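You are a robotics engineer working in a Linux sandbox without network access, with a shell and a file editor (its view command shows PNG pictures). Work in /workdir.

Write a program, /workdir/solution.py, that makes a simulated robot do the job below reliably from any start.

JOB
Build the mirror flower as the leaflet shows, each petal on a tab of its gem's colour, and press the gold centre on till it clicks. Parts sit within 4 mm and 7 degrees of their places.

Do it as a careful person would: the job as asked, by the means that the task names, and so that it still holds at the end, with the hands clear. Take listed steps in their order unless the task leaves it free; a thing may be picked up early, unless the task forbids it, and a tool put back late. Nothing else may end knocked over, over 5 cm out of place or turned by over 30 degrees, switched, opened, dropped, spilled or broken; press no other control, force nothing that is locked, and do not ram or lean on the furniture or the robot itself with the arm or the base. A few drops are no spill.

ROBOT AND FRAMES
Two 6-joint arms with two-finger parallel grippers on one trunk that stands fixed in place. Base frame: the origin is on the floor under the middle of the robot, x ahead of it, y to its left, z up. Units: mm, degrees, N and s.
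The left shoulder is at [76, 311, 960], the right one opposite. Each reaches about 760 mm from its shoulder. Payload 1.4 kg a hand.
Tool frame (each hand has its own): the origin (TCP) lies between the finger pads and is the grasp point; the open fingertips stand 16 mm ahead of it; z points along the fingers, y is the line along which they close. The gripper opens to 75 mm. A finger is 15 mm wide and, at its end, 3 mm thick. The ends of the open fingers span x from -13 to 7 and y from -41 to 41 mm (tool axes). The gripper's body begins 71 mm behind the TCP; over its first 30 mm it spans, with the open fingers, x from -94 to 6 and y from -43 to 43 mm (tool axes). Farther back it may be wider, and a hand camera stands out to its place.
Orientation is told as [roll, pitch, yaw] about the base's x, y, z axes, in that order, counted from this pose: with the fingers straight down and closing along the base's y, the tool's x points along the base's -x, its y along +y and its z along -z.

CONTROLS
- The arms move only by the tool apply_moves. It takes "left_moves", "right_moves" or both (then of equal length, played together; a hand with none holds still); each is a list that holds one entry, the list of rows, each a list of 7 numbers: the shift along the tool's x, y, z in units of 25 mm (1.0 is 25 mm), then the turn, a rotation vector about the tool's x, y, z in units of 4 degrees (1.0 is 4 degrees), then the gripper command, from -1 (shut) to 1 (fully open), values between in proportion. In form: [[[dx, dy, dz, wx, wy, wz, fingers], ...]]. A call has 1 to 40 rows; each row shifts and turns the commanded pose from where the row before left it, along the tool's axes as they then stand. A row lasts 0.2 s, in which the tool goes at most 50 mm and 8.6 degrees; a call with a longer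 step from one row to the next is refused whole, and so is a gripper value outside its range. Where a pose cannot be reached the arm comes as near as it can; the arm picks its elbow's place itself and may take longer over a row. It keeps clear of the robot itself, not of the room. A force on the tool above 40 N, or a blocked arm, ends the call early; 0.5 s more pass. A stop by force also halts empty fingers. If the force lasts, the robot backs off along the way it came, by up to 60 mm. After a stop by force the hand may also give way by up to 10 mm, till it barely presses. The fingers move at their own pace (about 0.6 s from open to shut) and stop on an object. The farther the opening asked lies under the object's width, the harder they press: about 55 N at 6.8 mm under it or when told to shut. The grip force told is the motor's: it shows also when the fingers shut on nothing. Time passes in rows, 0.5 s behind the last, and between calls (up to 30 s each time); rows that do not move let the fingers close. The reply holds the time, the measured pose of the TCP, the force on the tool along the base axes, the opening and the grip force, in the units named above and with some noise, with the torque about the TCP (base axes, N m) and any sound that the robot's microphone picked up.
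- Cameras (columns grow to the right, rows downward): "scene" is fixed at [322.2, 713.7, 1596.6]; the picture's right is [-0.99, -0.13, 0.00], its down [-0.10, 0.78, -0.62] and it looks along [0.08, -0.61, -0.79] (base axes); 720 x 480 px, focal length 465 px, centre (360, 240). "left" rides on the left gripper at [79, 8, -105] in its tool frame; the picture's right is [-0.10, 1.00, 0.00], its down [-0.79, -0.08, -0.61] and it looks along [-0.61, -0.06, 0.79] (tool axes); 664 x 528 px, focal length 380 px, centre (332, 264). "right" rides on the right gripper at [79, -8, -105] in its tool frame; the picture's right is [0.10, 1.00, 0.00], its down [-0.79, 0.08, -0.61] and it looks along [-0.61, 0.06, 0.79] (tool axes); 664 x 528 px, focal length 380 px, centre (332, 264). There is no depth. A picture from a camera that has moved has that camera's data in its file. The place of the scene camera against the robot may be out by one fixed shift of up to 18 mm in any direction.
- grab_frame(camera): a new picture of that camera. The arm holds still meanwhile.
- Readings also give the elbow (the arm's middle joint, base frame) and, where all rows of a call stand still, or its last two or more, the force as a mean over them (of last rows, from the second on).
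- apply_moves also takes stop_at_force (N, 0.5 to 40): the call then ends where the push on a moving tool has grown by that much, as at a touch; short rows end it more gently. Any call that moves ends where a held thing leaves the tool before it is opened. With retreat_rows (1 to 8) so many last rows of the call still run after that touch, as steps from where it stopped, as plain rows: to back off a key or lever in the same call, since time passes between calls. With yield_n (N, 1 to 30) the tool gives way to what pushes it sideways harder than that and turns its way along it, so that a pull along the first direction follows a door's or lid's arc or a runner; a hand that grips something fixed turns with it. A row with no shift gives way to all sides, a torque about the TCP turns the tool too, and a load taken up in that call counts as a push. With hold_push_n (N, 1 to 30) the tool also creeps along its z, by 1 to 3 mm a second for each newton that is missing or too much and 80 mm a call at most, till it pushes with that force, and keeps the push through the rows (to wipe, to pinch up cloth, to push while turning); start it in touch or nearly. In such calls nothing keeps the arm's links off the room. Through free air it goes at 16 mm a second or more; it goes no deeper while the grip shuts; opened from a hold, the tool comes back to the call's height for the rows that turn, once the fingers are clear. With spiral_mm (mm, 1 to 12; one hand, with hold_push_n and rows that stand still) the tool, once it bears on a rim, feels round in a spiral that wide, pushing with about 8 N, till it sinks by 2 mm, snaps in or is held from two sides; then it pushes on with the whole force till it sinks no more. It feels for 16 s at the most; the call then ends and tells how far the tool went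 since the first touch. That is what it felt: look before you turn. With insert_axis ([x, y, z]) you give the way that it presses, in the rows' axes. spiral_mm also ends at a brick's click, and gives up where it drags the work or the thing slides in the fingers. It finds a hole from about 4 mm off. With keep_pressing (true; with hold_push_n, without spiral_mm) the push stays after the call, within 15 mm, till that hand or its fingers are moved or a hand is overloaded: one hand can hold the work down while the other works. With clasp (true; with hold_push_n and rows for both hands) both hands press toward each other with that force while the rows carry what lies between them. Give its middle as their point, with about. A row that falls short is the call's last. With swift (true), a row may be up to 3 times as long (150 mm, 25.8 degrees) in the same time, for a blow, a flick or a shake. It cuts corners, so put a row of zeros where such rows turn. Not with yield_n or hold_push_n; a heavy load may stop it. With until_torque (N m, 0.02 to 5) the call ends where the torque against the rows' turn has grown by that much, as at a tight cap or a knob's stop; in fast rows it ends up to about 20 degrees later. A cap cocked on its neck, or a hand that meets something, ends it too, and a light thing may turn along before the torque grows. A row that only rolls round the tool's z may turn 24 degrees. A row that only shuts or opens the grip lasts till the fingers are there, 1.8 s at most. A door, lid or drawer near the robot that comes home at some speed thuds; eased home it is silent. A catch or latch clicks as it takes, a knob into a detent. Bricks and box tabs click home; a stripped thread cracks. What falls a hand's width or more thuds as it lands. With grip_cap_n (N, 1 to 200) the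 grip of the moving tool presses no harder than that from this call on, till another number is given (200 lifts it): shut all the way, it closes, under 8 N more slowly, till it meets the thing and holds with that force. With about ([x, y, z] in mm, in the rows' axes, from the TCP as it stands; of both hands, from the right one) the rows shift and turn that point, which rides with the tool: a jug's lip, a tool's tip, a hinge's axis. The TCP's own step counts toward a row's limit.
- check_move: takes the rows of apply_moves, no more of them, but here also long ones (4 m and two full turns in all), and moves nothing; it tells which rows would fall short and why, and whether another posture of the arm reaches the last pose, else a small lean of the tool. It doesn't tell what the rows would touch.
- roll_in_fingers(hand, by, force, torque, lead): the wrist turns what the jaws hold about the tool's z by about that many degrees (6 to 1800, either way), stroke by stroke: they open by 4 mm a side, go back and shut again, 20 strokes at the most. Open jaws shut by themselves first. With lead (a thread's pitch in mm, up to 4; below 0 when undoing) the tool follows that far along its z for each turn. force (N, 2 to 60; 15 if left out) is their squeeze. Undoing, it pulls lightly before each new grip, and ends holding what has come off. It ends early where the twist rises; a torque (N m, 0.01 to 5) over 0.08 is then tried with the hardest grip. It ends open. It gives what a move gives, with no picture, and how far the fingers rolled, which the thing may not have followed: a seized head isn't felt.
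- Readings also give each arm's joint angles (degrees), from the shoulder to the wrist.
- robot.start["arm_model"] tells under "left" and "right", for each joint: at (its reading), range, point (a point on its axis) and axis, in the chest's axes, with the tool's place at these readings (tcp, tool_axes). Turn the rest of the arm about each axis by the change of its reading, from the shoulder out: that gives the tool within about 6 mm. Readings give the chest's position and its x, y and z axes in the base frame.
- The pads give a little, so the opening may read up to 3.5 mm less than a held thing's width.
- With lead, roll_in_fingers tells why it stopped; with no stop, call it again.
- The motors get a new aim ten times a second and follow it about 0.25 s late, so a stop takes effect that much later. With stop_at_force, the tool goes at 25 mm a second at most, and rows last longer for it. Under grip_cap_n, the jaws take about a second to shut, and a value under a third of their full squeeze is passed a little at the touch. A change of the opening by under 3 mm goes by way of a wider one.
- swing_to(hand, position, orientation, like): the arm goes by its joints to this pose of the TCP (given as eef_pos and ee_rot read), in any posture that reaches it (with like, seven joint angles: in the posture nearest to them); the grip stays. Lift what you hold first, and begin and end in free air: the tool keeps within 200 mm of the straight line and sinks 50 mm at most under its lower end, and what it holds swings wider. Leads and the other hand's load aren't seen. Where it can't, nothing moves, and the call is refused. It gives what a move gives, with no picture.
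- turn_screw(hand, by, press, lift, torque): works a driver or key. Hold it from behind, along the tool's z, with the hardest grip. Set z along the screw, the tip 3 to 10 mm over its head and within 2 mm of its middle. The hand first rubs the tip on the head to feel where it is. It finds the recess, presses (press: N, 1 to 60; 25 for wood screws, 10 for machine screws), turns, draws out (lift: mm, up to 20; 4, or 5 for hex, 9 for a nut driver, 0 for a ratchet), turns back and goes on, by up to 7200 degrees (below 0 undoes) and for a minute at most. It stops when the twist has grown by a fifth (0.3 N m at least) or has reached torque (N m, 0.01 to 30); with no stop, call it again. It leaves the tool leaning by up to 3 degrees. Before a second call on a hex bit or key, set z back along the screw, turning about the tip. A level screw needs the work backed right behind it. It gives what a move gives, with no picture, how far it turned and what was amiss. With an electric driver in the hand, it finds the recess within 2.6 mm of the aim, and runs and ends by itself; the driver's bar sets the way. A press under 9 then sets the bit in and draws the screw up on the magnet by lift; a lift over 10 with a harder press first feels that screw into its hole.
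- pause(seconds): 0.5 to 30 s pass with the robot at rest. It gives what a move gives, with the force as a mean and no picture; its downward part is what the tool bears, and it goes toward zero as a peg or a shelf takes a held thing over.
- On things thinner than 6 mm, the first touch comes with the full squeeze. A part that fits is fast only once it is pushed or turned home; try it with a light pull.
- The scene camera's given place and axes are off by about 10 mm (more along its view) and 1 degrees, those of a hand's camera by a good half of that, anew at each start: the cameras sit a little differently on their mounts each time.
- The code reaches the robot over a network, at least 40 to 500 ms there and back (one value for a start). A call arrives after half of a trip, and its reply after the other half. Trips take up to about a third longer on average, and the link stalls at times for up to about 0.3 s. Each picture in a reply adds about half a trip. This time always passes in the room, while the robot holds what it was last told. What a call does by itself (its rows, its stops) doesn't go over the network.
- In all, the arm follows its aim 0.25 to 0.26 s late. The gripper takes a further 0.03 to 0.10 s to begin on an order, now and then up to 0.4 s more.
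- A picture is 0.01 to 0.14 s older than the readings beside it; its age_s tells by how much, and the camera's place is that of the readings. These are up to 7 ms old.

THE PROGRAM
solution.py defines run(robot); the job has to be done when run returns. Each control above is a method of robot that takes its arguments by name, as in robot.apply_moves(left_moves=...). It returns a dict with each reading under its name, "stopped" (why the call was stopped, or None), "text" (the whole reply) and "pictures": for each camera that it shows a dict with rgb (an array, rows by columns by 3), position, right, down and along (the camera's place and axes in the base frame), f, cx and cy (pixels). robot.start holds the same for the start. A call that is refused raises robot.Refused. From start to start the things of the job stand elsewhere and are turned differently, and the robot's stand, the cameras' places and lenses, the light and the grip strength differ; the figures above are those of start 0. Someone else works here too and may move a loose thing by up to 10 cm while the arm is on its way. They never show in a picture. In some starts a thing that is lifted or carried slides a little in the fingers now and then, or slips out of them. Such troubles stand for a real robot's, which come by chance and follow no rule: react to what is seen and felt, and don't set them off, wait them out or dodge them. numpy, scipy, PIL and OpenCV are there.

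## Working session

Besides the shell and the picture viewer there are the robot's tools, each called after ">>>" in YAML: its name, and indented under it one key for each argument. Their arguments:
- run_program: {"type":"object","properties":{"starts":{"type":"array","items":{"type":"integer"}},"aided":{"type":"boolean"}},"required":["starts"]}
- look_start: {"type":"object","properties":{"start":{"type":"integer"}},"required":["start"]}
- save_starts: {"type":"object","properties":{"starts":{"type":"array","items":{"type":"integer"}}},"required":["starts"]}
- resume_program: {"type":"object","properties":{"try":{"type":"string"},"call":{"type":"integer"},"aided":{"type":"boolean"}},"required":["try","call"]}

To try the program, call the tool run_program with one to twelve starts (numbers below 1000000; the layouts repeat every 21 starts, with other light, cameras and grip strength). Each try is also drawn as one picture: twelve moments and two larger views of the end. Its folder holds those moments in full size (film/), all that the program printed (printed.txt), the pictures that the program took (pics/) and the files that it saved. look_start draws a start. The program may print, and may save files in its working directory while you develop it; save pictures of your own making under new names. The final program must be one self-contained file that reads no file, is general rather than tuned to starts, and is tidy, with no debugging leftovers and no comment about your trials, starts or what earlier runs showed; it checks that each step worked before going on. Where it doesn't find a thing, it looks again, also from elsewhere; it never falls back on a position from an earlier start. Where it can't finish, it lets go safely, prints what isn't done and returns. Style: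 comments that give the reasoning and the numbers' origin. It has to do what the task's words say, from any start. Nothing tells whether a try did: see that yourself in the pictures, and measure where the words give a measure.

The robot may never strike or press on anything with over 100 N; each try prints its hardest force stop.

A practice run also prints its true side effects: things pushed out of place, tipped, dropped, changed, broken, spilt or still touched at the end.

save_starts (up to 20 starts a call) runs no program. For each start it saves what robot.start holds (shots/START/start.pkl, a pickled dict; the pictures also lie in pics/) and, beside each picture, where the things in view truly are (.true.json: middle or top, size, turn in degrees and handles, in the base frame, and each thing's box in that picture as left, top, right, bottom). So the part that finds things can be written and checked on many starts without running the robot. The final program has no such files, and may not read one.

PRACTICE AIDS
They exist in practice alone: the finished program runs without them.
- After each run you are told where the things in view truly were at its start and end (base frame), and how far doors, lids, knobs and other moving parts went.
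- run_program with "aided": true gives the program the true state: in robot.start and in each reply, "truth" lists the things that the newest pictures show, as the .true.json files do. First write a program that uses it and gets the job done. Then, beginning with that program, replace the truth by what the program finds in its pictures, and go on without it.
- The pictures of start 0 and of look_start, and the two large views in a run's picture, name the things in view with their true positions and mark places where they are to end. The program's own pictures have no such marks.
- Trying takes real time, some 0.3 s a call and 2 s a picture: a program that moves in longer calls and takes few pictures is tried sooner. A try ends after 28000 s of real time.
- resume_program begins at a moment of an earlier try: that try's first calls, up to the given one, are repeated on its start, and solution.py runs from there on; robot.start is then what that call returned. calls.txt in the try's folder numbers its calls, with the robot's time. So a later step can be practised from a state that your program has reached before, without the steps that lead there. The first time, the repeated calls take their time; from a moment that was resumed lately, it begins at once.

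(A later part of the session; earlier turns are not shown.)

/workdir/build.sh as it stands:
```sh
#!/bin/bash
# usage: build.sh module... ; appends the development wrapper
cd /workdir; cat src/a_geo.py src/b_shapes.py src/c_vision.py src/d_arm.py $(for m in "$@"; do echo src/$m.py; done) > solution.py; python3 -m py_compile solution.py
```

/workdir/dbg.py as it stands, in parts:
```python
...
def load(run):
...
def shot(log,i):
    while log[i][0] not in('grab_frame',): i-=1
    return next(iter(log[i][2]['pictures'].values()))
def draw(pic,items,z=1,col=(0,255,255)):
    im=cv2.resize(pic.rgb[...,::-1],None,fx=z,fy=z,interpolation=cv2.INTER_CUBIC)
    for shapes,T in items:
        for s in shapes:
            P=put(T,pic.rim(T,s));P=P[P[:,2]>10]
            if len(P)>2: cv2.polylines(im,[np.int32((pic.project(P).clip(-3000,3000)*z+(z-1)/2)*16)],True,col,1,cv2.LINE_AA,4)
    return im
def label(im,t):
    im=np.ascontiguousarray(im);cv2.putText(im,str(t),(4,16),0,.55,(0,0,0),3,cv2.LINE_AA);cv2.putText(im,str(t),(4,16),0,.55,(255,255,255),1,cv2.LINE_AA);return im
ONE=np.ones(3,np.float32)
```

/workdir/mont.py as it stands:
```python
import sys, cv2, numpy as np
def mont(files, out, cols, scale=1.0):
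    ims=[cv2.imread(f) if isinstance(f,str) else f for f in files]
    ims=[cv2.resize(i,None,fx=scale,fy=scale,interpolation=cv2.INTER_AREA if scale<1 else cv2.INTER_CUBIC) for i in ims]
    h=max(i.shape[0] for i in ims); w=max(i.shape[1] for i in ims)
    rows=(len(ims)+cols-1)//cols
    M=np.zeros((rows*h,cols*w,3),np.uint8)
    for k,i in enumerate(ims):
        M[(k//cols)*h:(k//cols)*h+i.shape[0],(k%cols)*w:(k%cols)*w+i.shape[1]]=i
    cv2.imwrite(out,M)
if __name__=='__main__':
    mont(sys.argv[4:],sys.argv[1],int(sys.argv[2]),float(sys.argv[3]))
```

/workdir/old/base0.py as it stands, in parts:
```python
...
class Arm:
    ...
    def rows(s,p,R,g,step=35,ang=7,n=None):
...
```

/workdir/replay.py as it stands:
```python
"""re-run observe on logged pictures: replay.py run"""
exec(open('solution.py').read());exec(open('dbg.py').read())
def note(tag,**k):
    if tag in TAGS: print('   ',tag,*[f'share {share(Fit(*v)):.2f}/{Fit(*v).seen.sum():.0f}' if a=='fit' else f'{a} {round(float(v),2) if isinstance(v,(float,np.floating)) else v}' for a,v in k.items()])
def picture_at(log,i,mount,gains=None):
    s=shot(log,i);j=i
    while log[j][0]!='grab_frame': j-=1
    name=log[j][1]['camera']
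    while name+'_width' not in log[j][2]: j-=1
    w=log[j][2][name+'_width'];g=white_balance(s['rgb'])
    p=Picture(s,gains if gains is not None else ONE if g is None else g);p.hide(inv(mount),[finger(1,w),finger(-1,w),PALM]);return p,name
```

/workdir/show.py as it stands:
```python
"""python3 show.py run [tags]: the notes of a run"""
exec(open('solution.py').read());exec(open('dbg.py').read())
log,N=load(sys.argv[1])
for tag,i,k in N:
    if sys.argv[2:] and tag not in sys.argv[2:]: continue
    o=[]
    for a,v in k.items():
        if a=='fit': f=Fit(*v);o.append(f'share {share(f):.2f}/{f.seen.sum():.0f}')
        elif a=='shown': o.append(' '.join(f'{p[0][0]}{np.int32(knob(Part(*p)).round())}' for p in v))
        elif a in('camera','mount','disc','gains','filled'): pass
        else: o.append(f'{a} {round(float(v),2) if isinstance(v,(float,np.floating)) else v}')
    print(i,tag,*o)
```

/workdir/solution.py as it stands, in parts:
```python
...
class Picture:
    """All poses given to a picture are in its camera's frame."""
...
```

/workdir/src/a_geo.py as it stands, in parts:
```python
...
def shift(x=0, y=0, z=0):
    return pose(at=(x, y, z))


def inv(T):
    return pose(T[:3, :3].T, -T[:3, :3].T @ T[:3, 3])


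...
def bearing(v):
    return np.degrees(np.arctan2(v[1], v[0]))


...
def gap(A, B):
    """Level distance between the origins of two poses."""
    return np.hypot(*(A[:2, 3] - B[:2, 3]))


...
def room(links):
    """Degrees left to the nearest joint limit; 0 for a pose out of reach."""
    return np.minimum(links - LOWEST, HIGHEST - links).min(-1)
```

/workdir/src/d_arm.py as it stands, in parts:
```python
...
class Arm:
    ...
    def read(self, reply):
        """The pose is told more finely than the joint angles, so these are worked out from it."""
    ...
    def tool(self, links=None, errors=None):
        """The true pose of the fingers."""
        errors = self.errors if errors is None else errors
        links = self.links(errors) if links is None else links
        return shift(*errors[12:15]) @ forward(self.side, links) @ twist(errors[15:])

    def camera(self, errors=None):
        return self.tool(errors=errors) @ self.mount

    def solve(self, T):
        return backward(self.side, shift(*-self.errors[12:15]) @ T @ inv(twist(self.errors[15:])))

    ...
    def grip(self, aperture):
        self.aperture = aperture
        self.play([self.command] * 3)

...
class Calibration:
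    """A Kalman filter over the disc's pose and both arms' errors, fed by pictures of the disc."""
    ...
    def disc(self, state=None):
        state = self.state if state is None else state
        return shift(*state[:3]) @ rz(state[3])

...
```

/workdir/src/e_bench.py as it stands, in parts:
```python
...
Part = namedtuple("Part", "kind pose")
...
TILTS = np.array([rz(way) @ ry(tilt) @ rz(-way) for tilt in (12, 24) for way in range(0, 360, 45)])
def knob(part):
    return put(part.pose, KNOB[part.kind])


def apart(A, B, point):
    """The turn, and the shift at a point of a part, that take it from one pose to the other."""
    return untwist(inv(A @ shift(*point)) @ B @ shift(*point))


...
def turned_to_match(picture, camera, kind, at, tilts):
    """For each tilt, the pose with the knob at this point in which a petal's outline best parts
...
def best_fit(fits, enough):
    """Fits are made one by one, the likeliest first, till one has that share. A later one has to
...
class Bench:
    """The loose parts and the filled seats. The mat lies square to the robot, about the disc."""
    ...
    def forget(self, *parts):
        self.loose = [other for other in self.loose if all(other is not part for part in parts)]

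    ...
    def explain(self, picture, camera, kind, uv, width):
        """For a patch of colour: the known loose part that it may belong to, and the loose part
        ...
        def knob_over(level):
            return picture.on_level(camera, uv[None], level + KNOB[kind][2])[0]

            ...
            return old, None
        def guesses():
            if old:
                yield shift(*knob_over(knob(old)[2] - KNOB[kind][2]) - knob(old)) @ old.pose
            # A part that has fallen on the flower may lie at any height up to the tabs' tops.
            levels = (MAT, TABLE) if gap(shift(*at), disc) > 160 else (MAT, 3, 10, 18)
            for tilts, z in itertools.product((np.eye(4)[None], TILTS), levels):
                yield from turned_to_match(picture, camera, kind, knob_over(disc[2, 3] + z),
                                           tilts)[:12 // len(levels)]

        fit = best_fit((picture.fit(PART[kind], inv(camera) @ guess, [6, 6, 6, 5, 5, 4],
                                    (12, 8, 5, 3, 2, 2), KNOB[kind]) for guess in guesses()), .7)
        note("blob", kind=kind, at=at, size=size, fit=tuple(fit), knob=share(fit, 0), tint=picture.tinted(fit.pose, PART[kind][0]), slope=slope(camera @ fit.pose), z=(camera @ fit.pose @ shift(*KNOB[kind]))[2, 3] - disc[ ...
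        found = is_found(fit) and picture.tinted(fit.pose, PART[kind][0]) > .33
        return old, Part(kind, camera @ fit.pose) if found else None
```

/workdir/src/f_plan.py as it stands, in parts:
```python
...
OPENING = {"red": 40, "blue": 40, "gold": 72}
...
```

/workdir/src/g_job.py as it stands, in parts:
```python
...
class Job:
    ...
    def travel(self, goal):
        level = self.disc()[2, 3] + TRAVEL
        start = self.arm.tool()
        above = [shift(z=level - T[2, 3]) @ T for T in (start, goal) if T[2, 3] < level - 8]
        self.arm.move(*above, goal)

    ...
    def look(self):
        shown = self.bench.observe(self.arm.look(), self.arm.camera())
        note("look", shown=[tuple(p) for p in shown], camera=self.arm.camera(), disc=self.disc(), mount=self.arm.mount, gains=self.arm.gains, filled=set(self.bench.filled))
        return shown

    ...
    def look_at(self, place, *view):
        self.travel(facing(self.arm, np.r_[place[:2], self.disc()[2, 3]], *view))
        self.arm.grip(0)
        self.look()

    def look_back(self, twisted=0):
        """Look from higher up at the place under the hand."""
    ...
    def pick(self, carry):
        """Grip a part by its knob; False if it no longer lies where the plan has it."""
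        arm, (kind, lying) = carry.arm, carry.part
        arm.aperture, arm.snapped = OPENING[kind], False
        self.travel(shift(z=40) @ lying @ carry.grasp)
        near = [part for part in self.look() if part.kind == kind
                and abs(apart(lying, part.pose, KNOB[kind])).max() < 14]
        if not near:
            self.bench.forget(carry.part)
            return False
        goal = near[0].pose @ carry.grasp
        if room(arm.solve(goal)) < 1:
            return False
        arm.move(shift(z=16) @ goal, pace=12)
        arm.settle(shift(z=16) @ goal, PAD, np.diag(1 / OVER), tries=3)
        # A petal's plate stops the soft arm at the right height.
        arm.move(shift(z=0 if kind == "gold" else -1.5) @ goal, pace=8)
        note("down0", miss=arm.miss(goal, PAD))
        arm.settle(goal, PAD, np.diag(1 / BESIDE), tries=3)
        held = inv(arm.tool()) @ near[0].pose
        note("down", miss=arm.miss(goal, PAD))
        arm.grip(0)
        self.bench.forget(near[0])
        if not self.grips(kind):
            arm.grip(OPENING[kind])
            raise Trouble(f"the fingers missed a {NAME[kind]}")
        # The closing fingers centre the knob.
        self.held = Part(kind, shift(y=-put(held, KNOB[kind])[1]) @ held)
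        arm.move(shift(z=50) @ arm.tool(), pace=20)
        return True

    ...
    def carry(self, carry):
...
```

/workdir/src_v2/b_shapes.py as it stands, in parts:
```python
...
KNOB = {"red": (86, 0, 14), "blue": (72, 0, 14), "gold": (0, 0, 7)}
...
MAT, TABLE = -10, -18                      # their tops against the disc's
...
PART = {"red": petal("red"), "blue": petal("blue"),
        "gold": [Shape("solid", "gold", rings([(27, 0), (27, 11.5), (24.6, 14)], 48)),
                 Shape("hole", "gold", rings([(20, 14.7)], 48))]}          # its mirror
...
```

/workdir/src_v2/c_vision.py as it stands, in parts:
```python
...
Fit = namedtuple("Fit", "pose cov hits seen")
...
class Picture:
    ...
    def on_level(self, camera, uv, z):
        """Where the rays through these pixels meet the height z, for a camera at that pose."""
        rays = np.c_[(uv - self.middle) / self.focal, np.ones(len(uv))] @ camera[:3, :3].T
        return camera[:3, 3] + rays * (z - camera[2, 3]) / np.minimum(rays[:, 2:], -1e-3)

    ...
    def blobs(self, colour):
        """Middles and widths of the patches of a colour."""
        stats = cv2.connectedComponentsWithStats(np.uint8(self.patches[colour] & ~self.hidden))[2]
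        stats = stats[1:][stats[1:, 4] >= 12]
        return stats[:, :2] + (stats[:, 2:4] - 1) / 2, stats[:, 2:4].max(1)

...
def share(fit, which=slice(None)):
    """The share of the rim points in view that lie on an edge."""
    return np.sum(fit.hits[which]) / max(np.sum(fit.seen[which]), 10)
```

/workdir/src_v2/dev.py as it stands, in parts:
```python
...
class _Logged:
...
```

View /workdir/v.png

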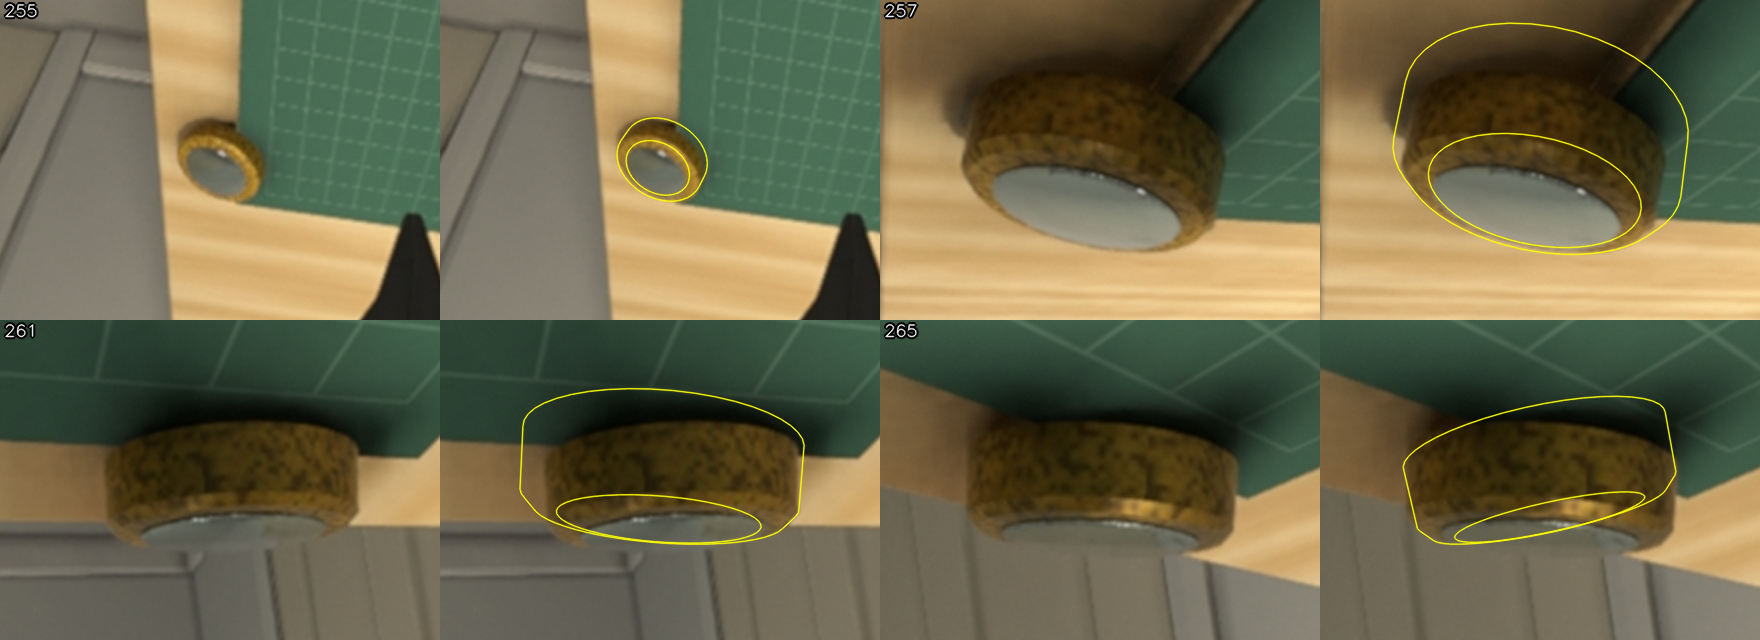

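```bash
cd /workdir; python3 - <<'E'
p='src/e_bench.py';s=open(p).read()
a=s.index("        def guesses():");b=s.index('        note("blob"')
new='''        # A part that has fallen on the flower may lie at any height up to the tabs' tops. In a
        # grazing view the patch's size tells its range better than any height does.
        levels = (MAT, TABLE) if gap(shift(*at), disc) > 160 else (MAT, 3, 10, 18)
        places = [knob_over(disc[2, 3] + z) for z in levels] + [camera[:3, 3] + ray / size]

        def guesses():
            for place in (knob_over(knob(old)[2] - KNOB[kind][2]), places[-1]) if old else ():
                yield shift(*place - knob(old)) @ old.pose
            for tilts, place in itertools.product((np.eye(4)[None], TILTS), places):
                yield from turned_to_match(picture, camera, kind, place, tilts)[:15 // len(places)]

        reaches = (24,) * (width > 60) + (12, 8, 5, 3, 2, 2)
        fit = best_fit((picture.fit(PART[kind], inv(camera) @ guess, [6, 6, 6, 5, 5, 4], reaches,
                                    KNOB[kind]) for guess in guesses()), .7)
'''
s=s[:a]+new+s[b:]
s=s.replace("reaches = (24,) * (width > 60)","reaches = (24,) * bool(width > 60)")
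open(p,'w').write(s)
E
./build.sh e_bench f_plan g_job dev; cat > t22.py <<'E'
"""replay the close look of each pick; prints old and new share"""
exec(open('replay.py').read())
LAST=[]
def note(tag,**k):
    if tag=='blob': LAST.append(k)
kinds=sys.argv[1].split(',')
for run in sys.argv[2:]:
    log,N=load(run);o=[];known=[]
    for n,(tag,i,k) in enumerate(N):
        if tag=='look': known=known+[Part(*p) for p in k['shown']]
        if tag!='carry': continue
        kind=k['text'].split()[1]
        if kind not in kinds: continue
        at=np.array(k['text'].split('[')[1].split(']')[0].split(),float)
        j,lk=next((j,kk) for t,j,kk in N[n:] if t=='look')
        old=min((p for p in known if p.kind==kind),key=lambda p:np.linalg.norm(knob(p)-at),default=None)
        cal=Calibration();cal.state[:4]=[*lk['disc'][:3,3],bearing(lk['disc'][:,0])]
        b=Bench(cal);b.loose=[old] if old and np.linalg.norm(knob(old)-at)<1 else []
        pic,_=picture_at(log,j,lk['mount'],lk['gains']);LAST.clear();t0=time.time()
        for uv,w in zip(*pic.blobs(kind)):
            ray=pic.on_level(lk['camera'],uv[None],at[2])[0]
            if np.linalg.norm(ray-at)<45: b.explain(pic,lk['camera'],kind,uv,w)
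        was=[kk for t,jj,kk in N if jj==j and t=='blob' and kk['kind']==kind and np.linalg.norm(kk['at']-at)<45]
        f=lambda L:max(L,key=lambda k:Fit(*k['fit']).hits.sum()) if L else None
        A,B=f(was),f(LAST)
        d=np.linalg.norm(apart(A['fit'][0],B['fit'][0],KNOB[kind])[3:]) if A and B else -1
        o.append(f"{j}:{share(Fit(*A['fit'])) if A else 0:.2f}>{share(Fit(*B['fit'])) if B else 0:.2f}"+(f"(d{d:.0f} t{B['tint']:.2f})" if d>1.5 else ''))
    print(run,*o)
E
python3 t22.py gold 016_start{46,28,42,44,50,51,53,54,57,58,59,60} 015_start{22,26,27,31,34,35,40}
```

```text
016_start46 241:0.20>0.27(d2 t0.55) 245:0.21>0.30(d19 t0.52) 249:0.20>0.20(d2 t0.62) 253:0.23>0.29(d5 t0.54) 257:0.23>0.61(d18 t0.54) 261:0.20>0.26(d19 t0.53) 265:0.20>0.18(d2 t0.63) 269:0.24>0.22 273:0.26>0.60(d17 t0.54) 277:0.20>0.23(d17 t0.55) 281:0.22>0.27(d4 t0.54) 285:0.23>0.23 289:0.23>0.24 293:0.23>0.31(d5 t0.54) 297:0.18>0.17(d4 t0.57) 301:0.22>0.32(d3 t0.55) 305:0.21>0.24(d2 t0.57) 309:0.21>0.19 313:0.25>0.61(d19 t0.55) 317:0.23>0.28
016_start28 273:0.91>0.91
016_start42 254:0.94>0.94
016_start44 283:0.97>0.97 285:0.95>0.95
016_start50 242:0.93>0.93
016_start51 242:0.87>0.88
016_start53 308:0.83>0.83
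016_start54 242:0.91>0.91
016_start57 283:0.88>0.88
016_start58 270:0.93>0.93
016_start59 256:0.93>0.93
016_start60 256:0.94>0.94
015_start22 264:0.87>0.87
015_start26 279:0.95>0.95
015_start27 248:0.92>0.92
015_start31 273:0.92>0.92
015_start34 251:0.95>0.95
015_start35 350:0.97>0.97
015_start40 248:0.95>0.95
```

```bash
cd /workdir; python3 - <<'E'
def sub(p,*pairs):
    s=open(p).read()
    for a,b in pairs:
        assert s.count(a)==1,(p,a,s.count(a));s=s.replace(a,b)
    open(p,'w').write(s)
sub('src/g_job.py',
('''        self.arm.grip(0)
        self.look()

    def look_back''','''        self.arm.grip(0)
        return self.look()

    def look_back'''),
('''        arm, (kind, lying) = carry.arm, carry.part
        arm.aperture, arm.snapped = OPENING[kind], False
        self.travel(shift(z=40) @ lying @ carry.grasp)
        near = [part for part in self.look() if part.kind == kind
                and abs(apart(lying, part.pose, KNOB[kind])).max() < 14]
        if not near:
            self.bench.forget(carry.part)
            return False
        goal = near[0].pose @ carry.grasp
        if room(arm.solve(goal)) < 1:
            return False
''','''        arm, (kind, lying) = carry.arm, carry.part

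        def hover():
            arm.aperture, arm.snapped = OPENING[kind], False
            self.travel(shift(z=40) @ lying @ carry.grasp)

        def among(parts):
            return [part for part in parts if part.kind == kind
                    and abs(apart(lying, part.pose, KNOB[kind])).max() < 14]

        hover()
        near = among(self.look())
        if not near:   # it has been moved, or this view is too flat
            self.planner.failed.append(arm.tool())
            near = among(self.look_at(knob(carry.part), 50, 120, 0, 25))
            if not near:
                self.bench.forget(carry.part)
                return False
            hover()
        goal = near[0].pose @ carry.grasp
        if room(arm.solve(goal)) < 1:
            return False
'''))
E
cat > src/dev_drop.py <<'E'


# ---- fault injection (not part of the final program): let go of a carried part in mid-move ----
_plain = _Logged.__getattr__
def _faulty(s, name):
    call = _plain(s, name)
    if name != "apply_moves": return call
    def apply(**kw):
        d = s.__dict__
        rng = d.setdefault("rng", np.random.default_rng(int(abs(s.start["left_eef_pos"][0]) * 10 + abs(s.start["right_eef_pos"][1]) * 1000) + int(s.start["pictures"]["left"]["rgb"].sum())))
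        key = [k for k in kw if k.endswith("_moves")][0]; nm = key[:-6]; rows = kw[key][0]
        w = next(o[nm + "_width"] for _, _, o in s.log[::-1] if nm + "_width" in o)
        if rows[0][6] == -1 and w > 14 and 8 < len(rows) != 21 and "hold_push_n" not in kw and d.get("drops", 0) < 3 and rng.random() < (.5 if w > 40 else .12):
            d["drops"] = d.get("drops", 0) + 1
            k = int(rng.integers(len(rows) // 3, len(rows)))
            call(**{key: [rows[:k] + [[0] * 6 + [min(2 * (w + 8) / 75 - 1, 1)]] * 3]})
            o = call(**{key: [[[0] * 6 + [-1]] * 4]})
            print("INJECTED drop at call", len(s.log) - 1, o[nm + "_eef_pos"], "width", w, "->", o[nm + "_width"])
            return {**o, "stopped": "the held thing left the tool"}
        return call(**kw)
    return apply
_Logged.__getattr__ = _faulty
E
./build.sh e_bench f_plan g_job dev dev_drop
```

```text
(no output)
```

>>> run_program:
  starts: [46,63,64,65,66,68,70,71,72,73]

```text
start 46: the program ran to its end; ended at 690 s after 317 calls; force stops 0; side effects: none; picture: runs/017_start46/film.png
truly, at the start (base frame, mm): large flower petal middle [385.0, 292.0, 758.0], turned -3.0 degrees; large flower petal middle [431.0, 183.0, 758.0], turned -90.0 degrees; large flower petal middle [419.0, 94.0, 758.0], turned 90.0 degrees; large flower petal middle [599.0, 296.0, 758.0], turned 135.0 degrees; large flower petal middle [553.0, 112.0, 758.0], turned 25.0 degrees; small flower petal middle [415.0, -291.0, 758.0], turned -86.0 degrees; small flower petal middle [367.0, -386.0, 758.0], turned -128.0 degrees; small flower petal middle [504.0, -478.0, 758.0], turned 95.0 degrees; small flower petal middle [535.0, -292.0, 758.0], turned 117.0 degrees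; small flower petal middle [565.0, -383.0, 758.0], turned -90.0 degrees; gold flower centre middle [627.0, -528.0, 753.0], turned 75.0 degrees
truly, at the end (base frame, mm): large flower petal middle [463.0, -60.0, 768.0], turned 55.0 degrees; large flower petal middle [582.0, -97.0, 768.0], turned -88.0 degrees; large flower petal middle [537.0, -161.0, 768.0], turned -161.0 degrees; large flower petal middle [463.0, -137.0, 768.0], turned 126.0 degrees; large flower petal middle [536.0, -36.0, 768.0], turned -19.0 degrees; small flower petal middle [461.0, -99.0, 775.0], turned 90.0 degrees; small flower petal middle [499.0, -46.0, 775.0], turned 18.0 degrees; small flower petal middle [499.0, -151.0, 775.0], turned 161.0 degrees; small flower petal middle [561.0, -130.0, 775.0], turned -124.0 degrees; small flower petal middle [561.0, -65.0, 775.0], turned -53.0 degrees; gold flower centre middle [516.0, -98.0, 780.0], turned 106.0 degrees
INJECTED drop at call 287 [367.2, -449.2, 825.0] width 51.7 -> 0.0
Trouble: the right arm fell short: the held thing left the tool
The flower is built.
calls 318 real 1134 cpu 81

start 63: the program ran to its end; ended at 1019 s after 457 calls; force stops 0; side effects: none; picture: runs/017_start63/film.png
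truly, at the start (base frame, mm): large flower petal middle [503.0, 440.0, 755.0], turned -80.0 degrees; large flower petal middle [381.0, 283.0, 758.0], turned -90.0 degrees; large flower petal middle [369.0, 194.0, 758.0], turned 90.0 degrees; large flower petal middle [341.0, 447.0, 754.0], turned 93.0 degrees; large flower petal middle [562.0, 205.0, 758.0], turned -16.0 degrees; small flower petal middle [329.0, -188.0, 758.0], turned 98.0 degrees; small flower petal middle [436.0, -193.0, 758.0], turned -31.0 degrees; small flower petal middle [408.0, -383.0, 758.0], turned -45.0 degrees; small flower petal middle [306.0, -313.0, 758.0], turned -23.0 degrees; small flower petal middle [616.0, -384.0, 758.0], turned 42.0 degrees; gold flower centre middle [565.0, -245.0, 755.0], turned -50.0 degrees
truly, at the end (base frame, mm): large flower petal middle [414.0, -37.0, 768.0], turned 125.0 degrees; large flower petal middle [487.0, -63.0, 768.0], turned -163.0 degrees; large flower petal middle [416.0, 40.0, 768.0], turned 53.0 degrees; large flower petal middle [489.0, 62.0, 768.0], turned -19.0 degrees; large flower petal middle [534.0, -1.0, 768.0], turned -91.0 degrees; small flower petal middle [412.0, 1.0, 775.0], turned 89.0 degrees; small flower petal middle [512.0, -34.0, 775.0], turned -127.0 degrees; small flower petal middle [450.0, -52.0, 775.0], turned 160.0 degrees; small flower petal middle [491.0, -54.0, 788.0], turned -44.0 degrees; small flower petal middle [452.0, 53.0, 775.0], turned 17.0 degrees; gold flower centre middle [565.0, -245.0, 755.0], turned -50.0 degrees
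INJECTED drop at call 48 [391.0, -54.9, 835.6] width 18.9 -> 0.0
Trouble: the left arm fell short: the held thing left the tool
INJECTED drop at call 157 [554.3, 4.6, 839.6] width 18.9 -> 0.0
Trouble: the left arm fell short: the held thing left the tool
INJECTED drop at call 257 [507.0, -44.9, 831.9] width 19.2 -> 0.0
Trouble: the right arm fell short: the held thing left the tool
Trouble: no small petal is found that can be brought to a free seat
Trouble: no small petal is found that can be brought to a free seat
Trouble: no small petal is found that can be brought to a free seat
Gave up: 3 troubles in a row
Not seen in place: 1 x small petal, 1 x gold centre
calls 458 real 1368 cpu 105

start 64: the program ran to its end; ended at 783 s after 354 calls; force stops 0; side effects: none; picture: runs/017_start64/film.png
truly, at the start (base frame, mm): large flower petal middle [353.0, 467.0, 759.0], turned 1.0 degrees; large flower petal middle [380.0, 333.0, 758.0], turned -90.0 degrees; large flower petal middle [369.0, 244.0, 758.0], turned 90.0 degrees; large flower petal middle [510.0, 465.0, 758.0], turned 123.0 degrees; large flower petal middle [515.0, 348.0, 758.0], turned 88.0 degrees; small flower petal middle [365.0, -141.0, 758.0], turned -86.0 degrees; small flower petal middle [413.0, -276.0, 758.0], turned -1.0 degrees; small flower petal middle [323.0, -357.0, 758.0], turned 9.0 degrees; small flower petal middle [524.0, -225.0, 758.0], turned -8.0 degrees; small flower petal middle [634.0, -263.0, 756.0], turned -147.0 degrees; gold flower centre middle [318.0, -236.0, 755.0], turned 80.0 degrees; marble disc middle [467.0, 50.0, 765.0], turned -90.0 degrees; green project board middle [455.0, 50.0, 748.0], turned -90.0 degrees
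truly, at the end (base frame, mm): large flower petal middle [485.0, 112.0, 768.0], turned -18.0 degrees; large flower petal middle [531.0, 50.0, 768.0], turned -89.0 degrees; large flower petal middle [412.0, 11.0, 768.0], turned 127.0 degrees; large flower petal middle [487.0, -13.0, 768.0], turned -161.0 degrees; large flower petal middle [412.0, 88.0, 768.0], turned 55.0 degrees; small flower petal middle [510.0, 82.0, 775.0], turned -53.0 degrees; small flower petal middle [448.0, 102.0, 775.0], turned 18.0 degrees; small flower petal middle [410.0, 49.0, 775.0], turned 92.0 degrees; small flower petal middle [449.0, -3.0, 775.0], turned 162.0 degrees; small flower petal middle [510.0, 18.0, 775.0], turned -125.0 degrees; gold flower centre middle [465.0, 50.0, 780.0], turned -156.0 degrees
INJECTED drop at call 37 [287.7, 334.3, 1009.6] width 75.2 -> 0.2
Trouble: the left arm fell short: the held thing left the tool
INJECTED drop at call 150 [375.4, 266.9, 997.1] width 74.8 -> 0.2
Trouble: the left arm fell short: the held thing left the tool
INJECTED drop at call 162 [300.2, -424.0, 974.2] width 74.9 -> 0.1
Trouble: the right arm fell short: the held thing left the tool
The flower is built.
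calls 355 real 1137 cpu 84

start 65: the program ran to its end; ended at 801 s after 333 calls; force stops 0; side effects: none; picture: runs/017_start65/film.png
truly, at the start (base frame, mm): large flower petal middle [393.0, 391.0, 756.0], turned 5.0 degrees; large flower petal middle [379.0, 262.0, 758.0], turned -67.0 degrees; large flower petal middle [369.0, 144.0, 758.0], turned 90.0 degrees; large flower petal middle [621.0, 303.0, 758.0], turned 12.0 degrees; large flower petal middle [554.0, 165.0, 758.0], turned 94.0 degrees; small flower petal middle [509.0, -260.0, 758.0], turned -122.0 degrees; small flower petal middle [636.0, -432.0, 755.0], turned 51.0 degrees; small flower petal middle [340.0, -443.0, 758.0], turned -142.0 degrees; small flower petal middle [457.0, -387.0, 758.0], turned -26.0 degrees; small flower petal middle [643.0, -321.0, 755.0], turned 95.0 degrees; gold flower centre middle [514.0, -490.0, 752.0], turned 65.0 degrees
truly, at the end (base frame, mm): large flower petal middle [485.0, 13.0, 768.0], turned -18.0 degrees; large flower petal middle [411.0, -87.0, 768.0], turned 123.0 degrees; large flower petal middle [485.0, -112.0, 768.0], turned -162.0 degrees; large flower petal middle [530.0, -49.0, 768.0], turned -89.0 degrees; large flower petal middle [412.0, -11.0, 768.0], turned 54.0 degrees; small flower petal middle [510.0, -17.0, 775.0], turned -53.0 degrees; small flower petal middle [447.0, -102.0, 775.0], turned 161.0 degrees; small flower petal middle [409.0, -50.0, 775.0], turned 90.0 degrees; small flower petal middle [447.0, 3.0, 775.0], turned 20.0 degrees; gold flower centre middle [465.0, -50.0, 780.0], turned 97.0 degrees
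INJECTED drop at call 147 [351.0, -457.3, 824.0] width 19.3 -> 0.0
Trouble: the right arm fell short: the held thing left the tool
INJECTED drop at call 160 [527.2, -272.3, 811.6] width 18.9 -> 0.0
Trouble: the right arm fell short: the held thing left the tool
INJECTED drop at call 194 [463.2, -377.7, 823.4] width 18.8 -> 0.0
Trouble: the right arm fell short: the held thing left the tool
The flower is built.
calls 334 real 1205 cpu 85

start 66: the program ran to its end; ended at 744 s after 344 calls; force stops 0; side effects: none; picture: runs/017_start66/film.png
truly, at the start (base frame, mm): large flower petal middle [388.0, 496.0, 755.0], turned -153.0 degrees; large flower petal middle [381.0, 333.0, 758.0], turned -90.0 degrees; large flower petal middle [369.0, 244.0, 758.0], turned 90.0 degrees; large flower petal middle [567.0, 464.0, 758.0], turned -114.0 degrees; large flower petal middle [550.0, 277.0, 758.0], turned -100.0 degrees; small flower petal middle [313.0, -205.0, 758.0], turned -10.0 degrees; small flower petal middle [432.0, -225.0, 758.0], turned -105.0 degrees; small flower petal middle [581.0, -385.0, 756.0], turned -31.0 degrees; small flower petal middle [523.0, -260.0, 758.0], turned -4.0 degrees; small flower petal middle [621.0, -252.0, 758.0], turned -95.0 degrees; gold flower centre middle [462.0, -358.0, 755.0], turned -78.0 degrees; marble disc middle [467.0, 50.0, 765.0], turned -90.0 degrees; green project board middle [455.0, 50.0, 748.0], turned -90.0 degrees
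truly, at the end (base frame, mm): large flower petal middle [530.0, 50.0, 768.0], turned -90.0 degrees; large flower petal middle [485.0, 112.0, 768.0], turned -17.0 degrees; large flower petal middle [412.0, 11.0, 768.0], turned 126.0 degrees; large flower petal middle [485.0, -12.0, 768.0], turned -162.0 degrees; large flower petal middle [412.0, 88.0, 768.0], turned 54.0 degrees; small flower petal middle [448.0, -3.0, 775.0], turned 162.0 degrees; small flower petal middle [510.0, 17.0, 775.0], turned -125.0 degrees; small flower petal middle [448.0, 103.0, 775.0], turned 19.0 degrees; small flower petal middle [410.0, 49.0, 775.0], turned 90.0 degrees; small flower petal middle [510.0, 83.0, 775.0], turned -53.0 degrees; gold flower centre middle [465.0, 50.0, 780.0], turned 13.0 degrees
INJECTED drop at call 70 [390.3, -10.5, 806.7] width 19.1 -> 0.2
Trouble: the left arm fell short: the held thing left the tool
INJECTED drop at call 106 [571.4, 273.7, 824.3] width 19.1 -> 0.1
Trouble: the left arm fell short: the held thing left the tool
INJECTED drop at call 174 [542.6, 297.2, 836.2] width 19.3 -> 0.0
Trouble: the left arm fell short: the held thing left the tool
The flower is built.
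calls 345 real 1098 cpu 66

start 68: the program ran to its end; ended at 751 s after 329 calls; force stops 0; side effects: none; picture: runs/017_start68/film.png
truly, at the start (base frame, mm): large flower petal middle [454.0, 454.0, 758.0], turned -14.0 degrees; large flower petal middle [430.0, 333.0, 758.0], turned -90.0 degrees; large flower petal middle [419.0, 244.0, 758.0], turned 90.0 degrees; large flower petal middle [637.0, 470.0, 758.0], turned -144.0 degrees; large flower petal middle [585.0, 272.0, 758.0], turned -96.0 degrees; small flower petal middle [443.0, -222.0, 758.0], turned -82.0 degrees; small flower petal middle [681.0, -287.0, 756.0], turned -79.0 degrees; small flower petal middle [469.0, -308.0, 758.0], turned 94.0 degrees; small flower petal middle [628.0, -144.0, 758.0], turned 75.0 degrees; small flower petal middle [565.0, -233.0, 758.0], turned -90.0 degrees; gold flower centre middle [416.0, -388.0, 752.0], turned 63.0 degrees
truly, at the end (base frame, mm): large flower petal middle [462.0, 87.0, 768.0], turned 55.0 degrees; large flower petal middle [535.0, 112.0, 768.0], turned -17.0 degrees; large flower petal middle [462.0, 11.0, 768.0], turned 125.0 degrees; large flower petal middle [536.0, -14.0, 768.0], turned -162.0 degrees; large flower petal middle [581.0, 49.0, 768.0], turned -90.0 degrees; small flower petal middle [460.0, 49.0, 775.0], turned 91.0 degrees; small flower petal middle [498.0, 102.0, 775.0], turned 18.0 degrees; small flower petal middle [498.0, -4.0, 775.0], turned 161.0 degrees; small flower petal middle [560.0, 81.0, 775.0], turned -53.0 degrees; small flower petal middle [560.0, 16.0, 775.0], turned -126.0 degrees; gold flower centre middle [516.0, 49.0, 780.0], turned 180.0 degrees
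INJECTED drop at call 37 [354.8, 328.4, 1009.7] width 75.0 -> 0.0
Trouble: the left arm fell short: the held thing left the tool
INJECTED drop at call 94 [467.5, 85.6, 835.2] width 19.0 -> 0.0
Trouble: the left arm fell short: the held thing left the tool
INJECTED drop at call 237 [365.0, -102.8, 787.7] width 19.0 -> 0.0
Trouble: the right arm fell short: the held thing left the tool
The flower is built.
calls 330 real 1144 cpu 73

start 70: the program ran to its end; ended at 942 s after 387 calls; force stops 0; side effects: none; picture: runs/017_start70/film.png
truly, at the start (base frame, mm): large flower petal middle [457.0, 349.0, 755.0], turned -168.0 degrees; large flower petal middle [431.0, 183.0, 758.0], turned -90.0 degrees; large flower petal middle [419.0, 94.0, 758.0], turned 90.0 degrees; large flower petal middle [576.0, 258.0, 758.0], turned 106.0 degrees; large flower petal middle [604.0, 112.0, 758.0], turned -169.0 degrees; small flower petal middle [457.0, -367.0, 758.0], turned -11.0 degrees; small flower petal middle [368.0, -383.0, 758.0], turned 160.0 degrees; small flower petal middle [675.0, -409.0, 757.0], turned 174.0 degrees; small flower petal middle [588.0, -295.0, 758.0], turned -54.0 degrees; small flower petal middle [439.0, -494.0, 758.0], turned -46.0 degrees; gold flower centre middle [544.0, -458.0, 755.0], turned 44.0 degrees
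truly, at the end (base frame, mm): large flower petal middle [464.0, -62.0, 768.0], turned 54.0 degrees; large flower petal middle [583.0, -101.0, 768.0], turned -90.0 degrees; large flower petal middle [538.0, -39.0, 768.0], turned -19.0 degrees; large flower petal middle [537.0, -164.0, 768.0], turned -163.0 degrees; small flower petal middle [500.0, -153.0, 775.0], turned 161.0 degrees; small flower petal middle [562.0, -134.0, 775.0], turned -125.0 degrees; small flower petal middle [562.0, -69.0, 775.0], turned -55.0 degrees; small flower petal middle [500.0, -48.0, 775.0], turned 19.0 degrees; gold flower centre middle [517.0, -101.0, 780.0], turned 75.0 degrees
INJECTED drop at call 37 [347.8, 236.8, 1012.2] width 75.1 -> 0.0
Trouble: the left arm fell short: the held thing left the tool
INJECTED drop at call 49 [460.9, 328.3, 799.3] width 19.1 -> 0.0
Trouble: the left arm fell short: the held thing left the tool
INJECTED drop at call 82 [465.4, -12.1, 832.8] width 19.3 -> 0.0
Trouble: the left arm fell short: the held thing left the tool
The flower is built.
calls 388 real 1336 cpu 114

start 71: the program ran to its end; ended at 785 s after 305 calls; force stops 0; side effects: none; picture: runs/017_start71/film.png
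truly, at the start (base frame, mm): large flower petal middle [386.0, 433.0, 756.0], turned -149.0 degrees; large flower petal middle [381.0, 283.0, 758.0], turned -90.0 degrees; large flower petal middle [369.0, 194.0, 758.0], turned 90.0 degrees; large flower petal middle [546.0, 422.0, 758.0], turned -172.0 degrees; large flower petal middle [510.0, 212.0, 758.0], turned 162.0 degrees; small flower petal middle [429.0, -197.0, 758.0], turned 81.0 degrees; small flower petal middle [390.0, -276.0, 758.0], turned 85.0 degrees; small flower petal middle [337.0, -362.0, 758.0], turned -104.0 degrees; small flower petal middle [581.0, -208.0, 758.0], turned -100.0 degrees; small flower petal middle [515.0, -283.0, 758.0], turned -90.0 degrees; gold flower centre middle [560.0, -406.0, 755.0], turned 139.0 degrees; marble disc middle [467.0, 0.0, 765.0], turned -90.0 degrees; green project board middle [455.0, 0.0, 748.0], turned -90.0 degrees
truly, at the end (base frame, mm): large flower petal middle [531.0, 0.0, 768.0], turned -90.0 degrees; large flower petal middle [486.0, 63.0, 768.0], turned -16.0 degrees; large flower petal middle [413.0, 40.0, 768.0], turned 53.0 degrees; large flower petal middle [486.0, -62.0, 768.0], turned -163.0 degrees; large flower petal middle [412.0, -38.0, 768.0], turned 125.0 degrees; small flower petal middle [410.0, 0.0, 775.0], turned 90.0 degrees; small flower petal middle [449.0, 53.0, 775.0], turned 18.0 degrees; small flower petal middle [511.0, 33.0, 775.0], turned -53.0 degrees; small flower petal middle [510.0, -33.0, 775.0], turned -128.0 degrees; small flower petal middle [448.0, -52.0, 775.0], turned 162.0 degrees; gold flower centre middle [466.0, 0.0, 780.0], turned -160.0 degrees
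INJECTED drop at call 44 [393.0, 426.8, 825.3] width 19.1 -> 0.3
Trouble: the left arm fell short: the held thing left the tool
INJECTED drop at call 80 [500.0, 182.8, 839.9] width 19.3 -> 0.0
Trouble: the left arm fell short: the held thing left the tool
INJECTED drop at call 239 [436.5, 74.3, 814.6] width 19.4 -> 0.1
Trouble: the right arm fell short: the held thing left the tool
The flower is built.
calls 306 real 1167 cpu 72

start 72: the program ran to its end; ended at 685 s after 307 calls; force stops 0; side effects: none; picture: runs/017_start72/film.png
truly, at the start (base frame, mm): large flower petal middle [449.0, 486.0, 756.0], turned -82.0 degrees; large flower petal middle [381.0, 333.0, 758.0], turned -90.0 degrees; large flower petal middle [369.0, 244.0, 758.0], turned 90.0 degrees; large flower petal middle [607.0, 410.0, 758.0], turned -153.0 degrees; large flower petal middle [536.0, 272.0, 758.0], turned -96.0 degrees; small flower petal middle [365.0, -141.0, 758.0], turned -86.0 degrees; small flower petal middle [390.0, -226.0, 758.0], turned 85.0 degrees; small flower petal middle [399.0, -356.0, 758.0], turned 99.0 degrees; small flower petal middle [564.0, -144.0, 758.0], turned -2.0 degrees; small flower petal middle [619.0, -305.0, 758.0], turned 155.0 degrees; gold flower centre middle [453.0, -136.0, 755.0], turned 90.0 degrees; marble disc middle [467.0, 50.0, 765.0], turned -90.0 degrees; green project board middle [455.0, 50.0, 748.0], turned -90.0 degrees
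truly, at the end (base frame, mm): large flower petal middle [486.0, 114.0, 768.0], turned -18.0 degrees; large flower petal middle [532.0, 51.0, 768.0], turned -91.0 degrees; large flower petal middle [486.0, -11.0, 768.0], turned -163.0 degrees; small flower petal middle [510.0, 84.0, 775.0], turned -54.0 degrees; small flower petal middle [449.0, -1.0, 775.0], turned 162.0 degrees; small flower petal middle [449.0, 104.0, 775.0], turned 17.0 degrees; small flower petal middle [511.0, 19.0, 775.0], turned -126.0 degrees; gold flower centre middle [466.0, 51.0, 780.0], turned -177.0 degrees
INJECTED drop at call 37 [445.6, 171.5, 898.9] width 74.8 -> 0.1
Trouble: the left arm fell short: the held thing left the tool
INJECTED drop at call 53 [481.1, 175.2, 835.5] width 19.1 -> 0.0
Trouble: the left arm fell short: the held thing left the tool
INJECTED drop at call 84 [496.0, 134.9, 836.6] width 19.1 -> 0.0
Trouble: the left arm fell short: the held thing left the tool
The flower is built.
calls 308 real 1039 cpu 87

start 73: the program ran to its end; ended at 673 s after 315 calls; force stops 0; side effects: none; picture: runs/017_start73/film.png
truly, at the start (base frame, mm): large flower petal middle [381.0, 301.0, 758.0], turned -70.0 degrees; large flower petal middle [431.0, 183.0, 758.0], turned -90.0 degrees; large flower petal middle [419.0, 94.0, 758.0], turned 90.0 degrees; large flower petal middle [579.0, 326.0, 757.0], turned -65.0 degrees; large flower petal middle [619.0, 172.0, 758.0], turned 139.0 degrees; small flower petal middle [392.0, -331.0, 758.0], turned -175.0 degrees; small flower petal middle [430.0, -434.0, 758.0], turned -90.0 degrees; small flower petal middle [518.0, -522.0, 758.0], turned -133.0 degrees; small flower petal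 middle [683.0, -486.0, 756.0], turned 45.0 degrees; small flower petal middle [621.0, -384.0, 758.0], turned 69.0 degrees; gold flower centre middle [564.0, -291.0, 755.0], turned 39.0 degrees
truly, at the end (base frame, mm): large flower petal middle [462.0, -61.0, 768.0], turned 54.0 degrees; large flower petal middle [581.0, -99.0, 768.0], turned -89.0 degrees; large flower petal middle [535.0, -161.0, 768.0], turned -162.0 degrees; large flower petal middle [536.0, -37.0, 768.0], turned -18.0 degrees; large flower petal middle [461.0, -137.0, 768.0], turned 124.0 degrees; small flower petal middle [498.0, -152.0, 775.0], turned 163.0 degrees; small flower petal middle [560.0, -132.0, 775.0], turned -125.0 degrees; small flower petal middle [560.0, -67.0, 775.0], turned -54.0 degrees; small flower petal middle [464.0, -134.0, 785.0], turned 82.0 degrees; small flower petal middle [499.0, -47.0, 775.0], turned 17.0 degrees; gold flower centre middle [564.0, -291.0, 755.0], turned 39.0 degrees
INJECTED drop at call 37 [356.6, 235.8, 1016.9] width 75.0 -> 0.0
Trouble: the left arm fell short: the held thing left the tool
INJECTED drop at call 218 [527.1, -529.9, 819.0] width 18.9 -> 0.0
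Trouble: the right arm fell short: the held thing left the tool
INJECTED drop at call 284 [448.4, -134.3, 829.1] width 19.0 -> 0.0
Trouble: the right arm fell short: the held thing left the tool
Trouble: no small petal is found that can be brought to a free seat
Trouble: no small petal is found that can be brought to a free seat
Trouble: no small petal is found that can be brought to a free seat
Gave up: 3 troubles in a row
Not seen in place: 1 x small petal, 1 x gold centre
calls 316 real 1014 cpu 81
```

```bash
cd /workdir; python3 show.py 017_start63 carry look blob | awk '$1>=257 && $1<=275' | grep -v "kind red\|kind gold" | cut -c1-170; python3 show.py 017_start63 carry | cut -c1-120 | tail -12; python3 show.py 017_start73 carry look blob | awk '$1>=284' | grep -v "kind red\|kind gold" | cut -c1-170
```

```text
263 look 
265 blob kind blue at [ 606.1  -371.34  768.58] size 1.08 share 0.85/65 knob 0.33 tint 0.78 slope 0.54 z 3.29 far 401.92
265 look b[ 609 -370  768]
267 blob kind blue at [ 609.01 -365.44  768.58] size 1.09 share 0.92/61 knob 0.75 tint 0.71 slope 1.06 z 4.26 far 397.4
267 look b[ 611 -365  769] g[ 571 -240  760]
269 blob kind blue at [ 607.46 -367.31  768.58] size 0.98 share 0.89/53 knob 0.54 tint 0.74 slope 0.92 z 5.36 far 398.6
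269 look b[ 609 -367  770] g[ 567 -241  762]
272 look 
274 blob kind blue at [ 598.14 -344.65  768.58] size 1.0 share 0.89/27 knob 0.7 tint 0.39 slope 1.17 z 6.86 far 374.12
274 look g[ 558 -226  763]
76 carry text left red [512.67 452.46 765.4 ] -> 6 turn 15 lean 10 tilt 0/8
103 carry text left red [313.8  451.42 764.13] -> 2 turn -45 lean 10 tilt 0/7
109 carry text left red [333.99 511.18 759.31] -> 2 turn -45 lean 10 tilt 0/1
128 carry text left red [346.03 203.55 764.92] -> 4 turn 75 lean 0 tilt 0/1
146 carry text left red [565.44 232.85 767.59] -> 0 turn -15 lean 30 tilt 0/1
163 carry text left red [568.35  19.18 768.63] -> 0 turn -15 lean 30 tilt 0/3
168 carry text left red [561.34  22.35 784.17] -> 0 turn 15 lean 35 tilt 10/9
191 carry text right blue [ 430.64 -364.53  768.53] -> 7 turn 45 lean 0 tilt 0/1
210 carry text right blue [ 449.23 -168.62  770.74] -> 9 turn 45 lean 20 tilt 0/1
228 carry text right blue [ 320.01 -187.76  769.23] -> 5 turn -75 lean 20 tilt 0/1
247 carry text right blue [ 320.54 -294.86  768.55] -> 1 turn 15 lean 30 tilt 0/0
305 carry text right blue [ 601.4  -371.48  772.65] -> 3 turn -105 lean 25 tilt 0/1
290 blob kind blue at [ 462.47 -122.64  771.07] size 1.28 share 0.46/159 knob 0.64 tint 0.95 slope 4.05 z 18.87 far 64.9
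290 look b[ 457 -125  786] g[ 570 -285  764]
290 carry text right blue [ 457.37 -125.26  785.93] -> 5 turn -75 lean 20 tilt 0/4
292 blob kind blue at [ 454.11 -121.94  771.07] size 0.6 share 0.23/298 knob 0.3 tint 0.33 slope 10.16 z 33.25 far 72.24
292 blob kind blue at [ 450.08 -103.63  771.07] size 1.28 share 0.44/170 knob 0.5 tint 0.91 slope 26.73 z 18.14 far 71.35
292 look 
295 blob kind blue at [ 473.95 -116.87  771.07] size 1.27 share 0.42/142 knob 0.58 tint 0.95 slope 8.79 z 20.19 far 52.06
295 look g[ 571 -284  763]
297 look 
299 blob kind blue at [ 461.11 -119.4   771.07] size 1.37 share 0.46/120 knob 0.71 tint 0.97 slope 1.51 z 4.23 far 64.8
299 look b[ 463 -119  771] g[ 570 -285  763]
302 blob kind blue at [ 473.24 -117.37  771.07] size 1.26 share 0.44/144 knob 0.51 tint 0.88 slope 22.42 z 25.15 far 52.91
302 look g[ 572 -284  763]
308 blob kind blue at [ 474.09 -118.24  771.07] size 1.27 share 0.50/117 knob 0.56 tint 0.86 slope 23.32 z 32.96 far 52.54
308 look b[ 450 -128  800] g[ 573 -285  763]
314 blob kind blue at [ 473.02 -116.79  771.07] size 1.25 share 0.48/109 knob 0.47 tint 0.85 slope 23.1 z 33.3 far 52.86
314 look b[ 448 -128  800] g[ 572 -284  762]
```

```bash
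cd /workdir; cat > t23.py <<'E'
"""whole pictures: t23.py run:i ..."""
exec(open('solution.py').read());exec(open('dbg.py').read())
ims=[];L={}
for a in sys.argv[1:]:
    run,i=a.split(':');i=int(i)
    if run not in L: L[run]=load(run)
    log,N=L[run];pic=Picture(shot(log,i),ONE)
    items=[(PART[k['kind']],k['fit'][0]) for t,j,k in N if j==i and t=='blob']
    ims.append(label(draw(pic,items,1),a))
mont(ims,'v.png',3,1)
E
python3 show.py 017_start63 carry look blob | awk '$1>=276' | grep -v "kind red\|kind gold" | cut -c1-170 | head -30; python3 t23.py 017_start63:263 017_start73:290 017_start73:292 017_start73:295 017_start73:302 017_start73:308
```

```text
276 look 
278 look 
280 blob kind blue at [ 602.14 -354.48  768.58] size 0.99 share 0.83/23 knob 0.6 tint 0.55 slope 0.39 z 6.14 far 384.73
280 look 
282 look 
284 look g[ 564 -230  765]
286 blob kind blue at [ 611.38 -362.79  768.58] size 0.93 share 0.87/30 knob 0.5 tint 0.56 slope 0.26 z 5.55 far 395.77
286 look b[ 610 -361  770] g[ 564 -230  767]
288 blob kind blue at [ 617.41 -366.36  768.58] size 0.98 share 0.85/33 knob 0.6 tint 0.68 slope 0.62 z 6.05 far 401.31
288 look b[ 616 -364  771] g[ 566 -232  770]
290 look 
293 blob kind blue at [ 605.23 -368.68  768.58] size 1.06 share 0.87/46 knob 0.5 tint 0.71 slope 0.25 z 7.05 far 399.12
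293 look b[ 603 -368  772] g[ 565 -243  762]
295 blob kind blue at [ 610.74 -366.64  768.58] size 1.19 share 0.88/59 knob 0.6 tint 0.78 slope 0.75 z 7.95 far 399.14
295 look b[ 608 -365  773] g[ 569 -240  762]
297 blob kind blue at [ 609.08 -367.65  768.58] size 1.05 share 0.84/86 knob 0.5 tint 0.81 slope 0.67 z 8.16 far 399.49
297 look b[ 608 -367  773] g[ 569 -242  761]
299 blob kind blue at [ 609.2  -367.2   768.58] size 1.29 share 0.88/126 knob 0.72 tint 0.85 slope 0.27 z 7.67 far 399.11
299 look b[ 608 -366  772] g[ 570 -241  760]
301 look g[ 572 -239  759]
303 look 
305 blob kind blue at [ 603.92 -370.5   768.58] size 1.09 share 0.89/75 knob 0.56 tint 0.77 slope 1.0 z 8.07 far 400.38
305 look b[ 601 -371  773] g[ 564 -246  761]
305 carry text right blue [ 601.4  -371.48  772.65] -> 3 turn -105 lean 25 tilt 0/1
307 blob kind blue at [ 607.71 -370.64  768.58] size 1.08 share 0.82/202 knob 0.53 tint 0.81 slope 0.56 z 5.38 far 401.81
307 look b[ 609 -370  770] g[ 570 -242  760]
324 look 
326 look 
328 look g[ 572 -239  761]
330 look g[ 569 -240  763]
```

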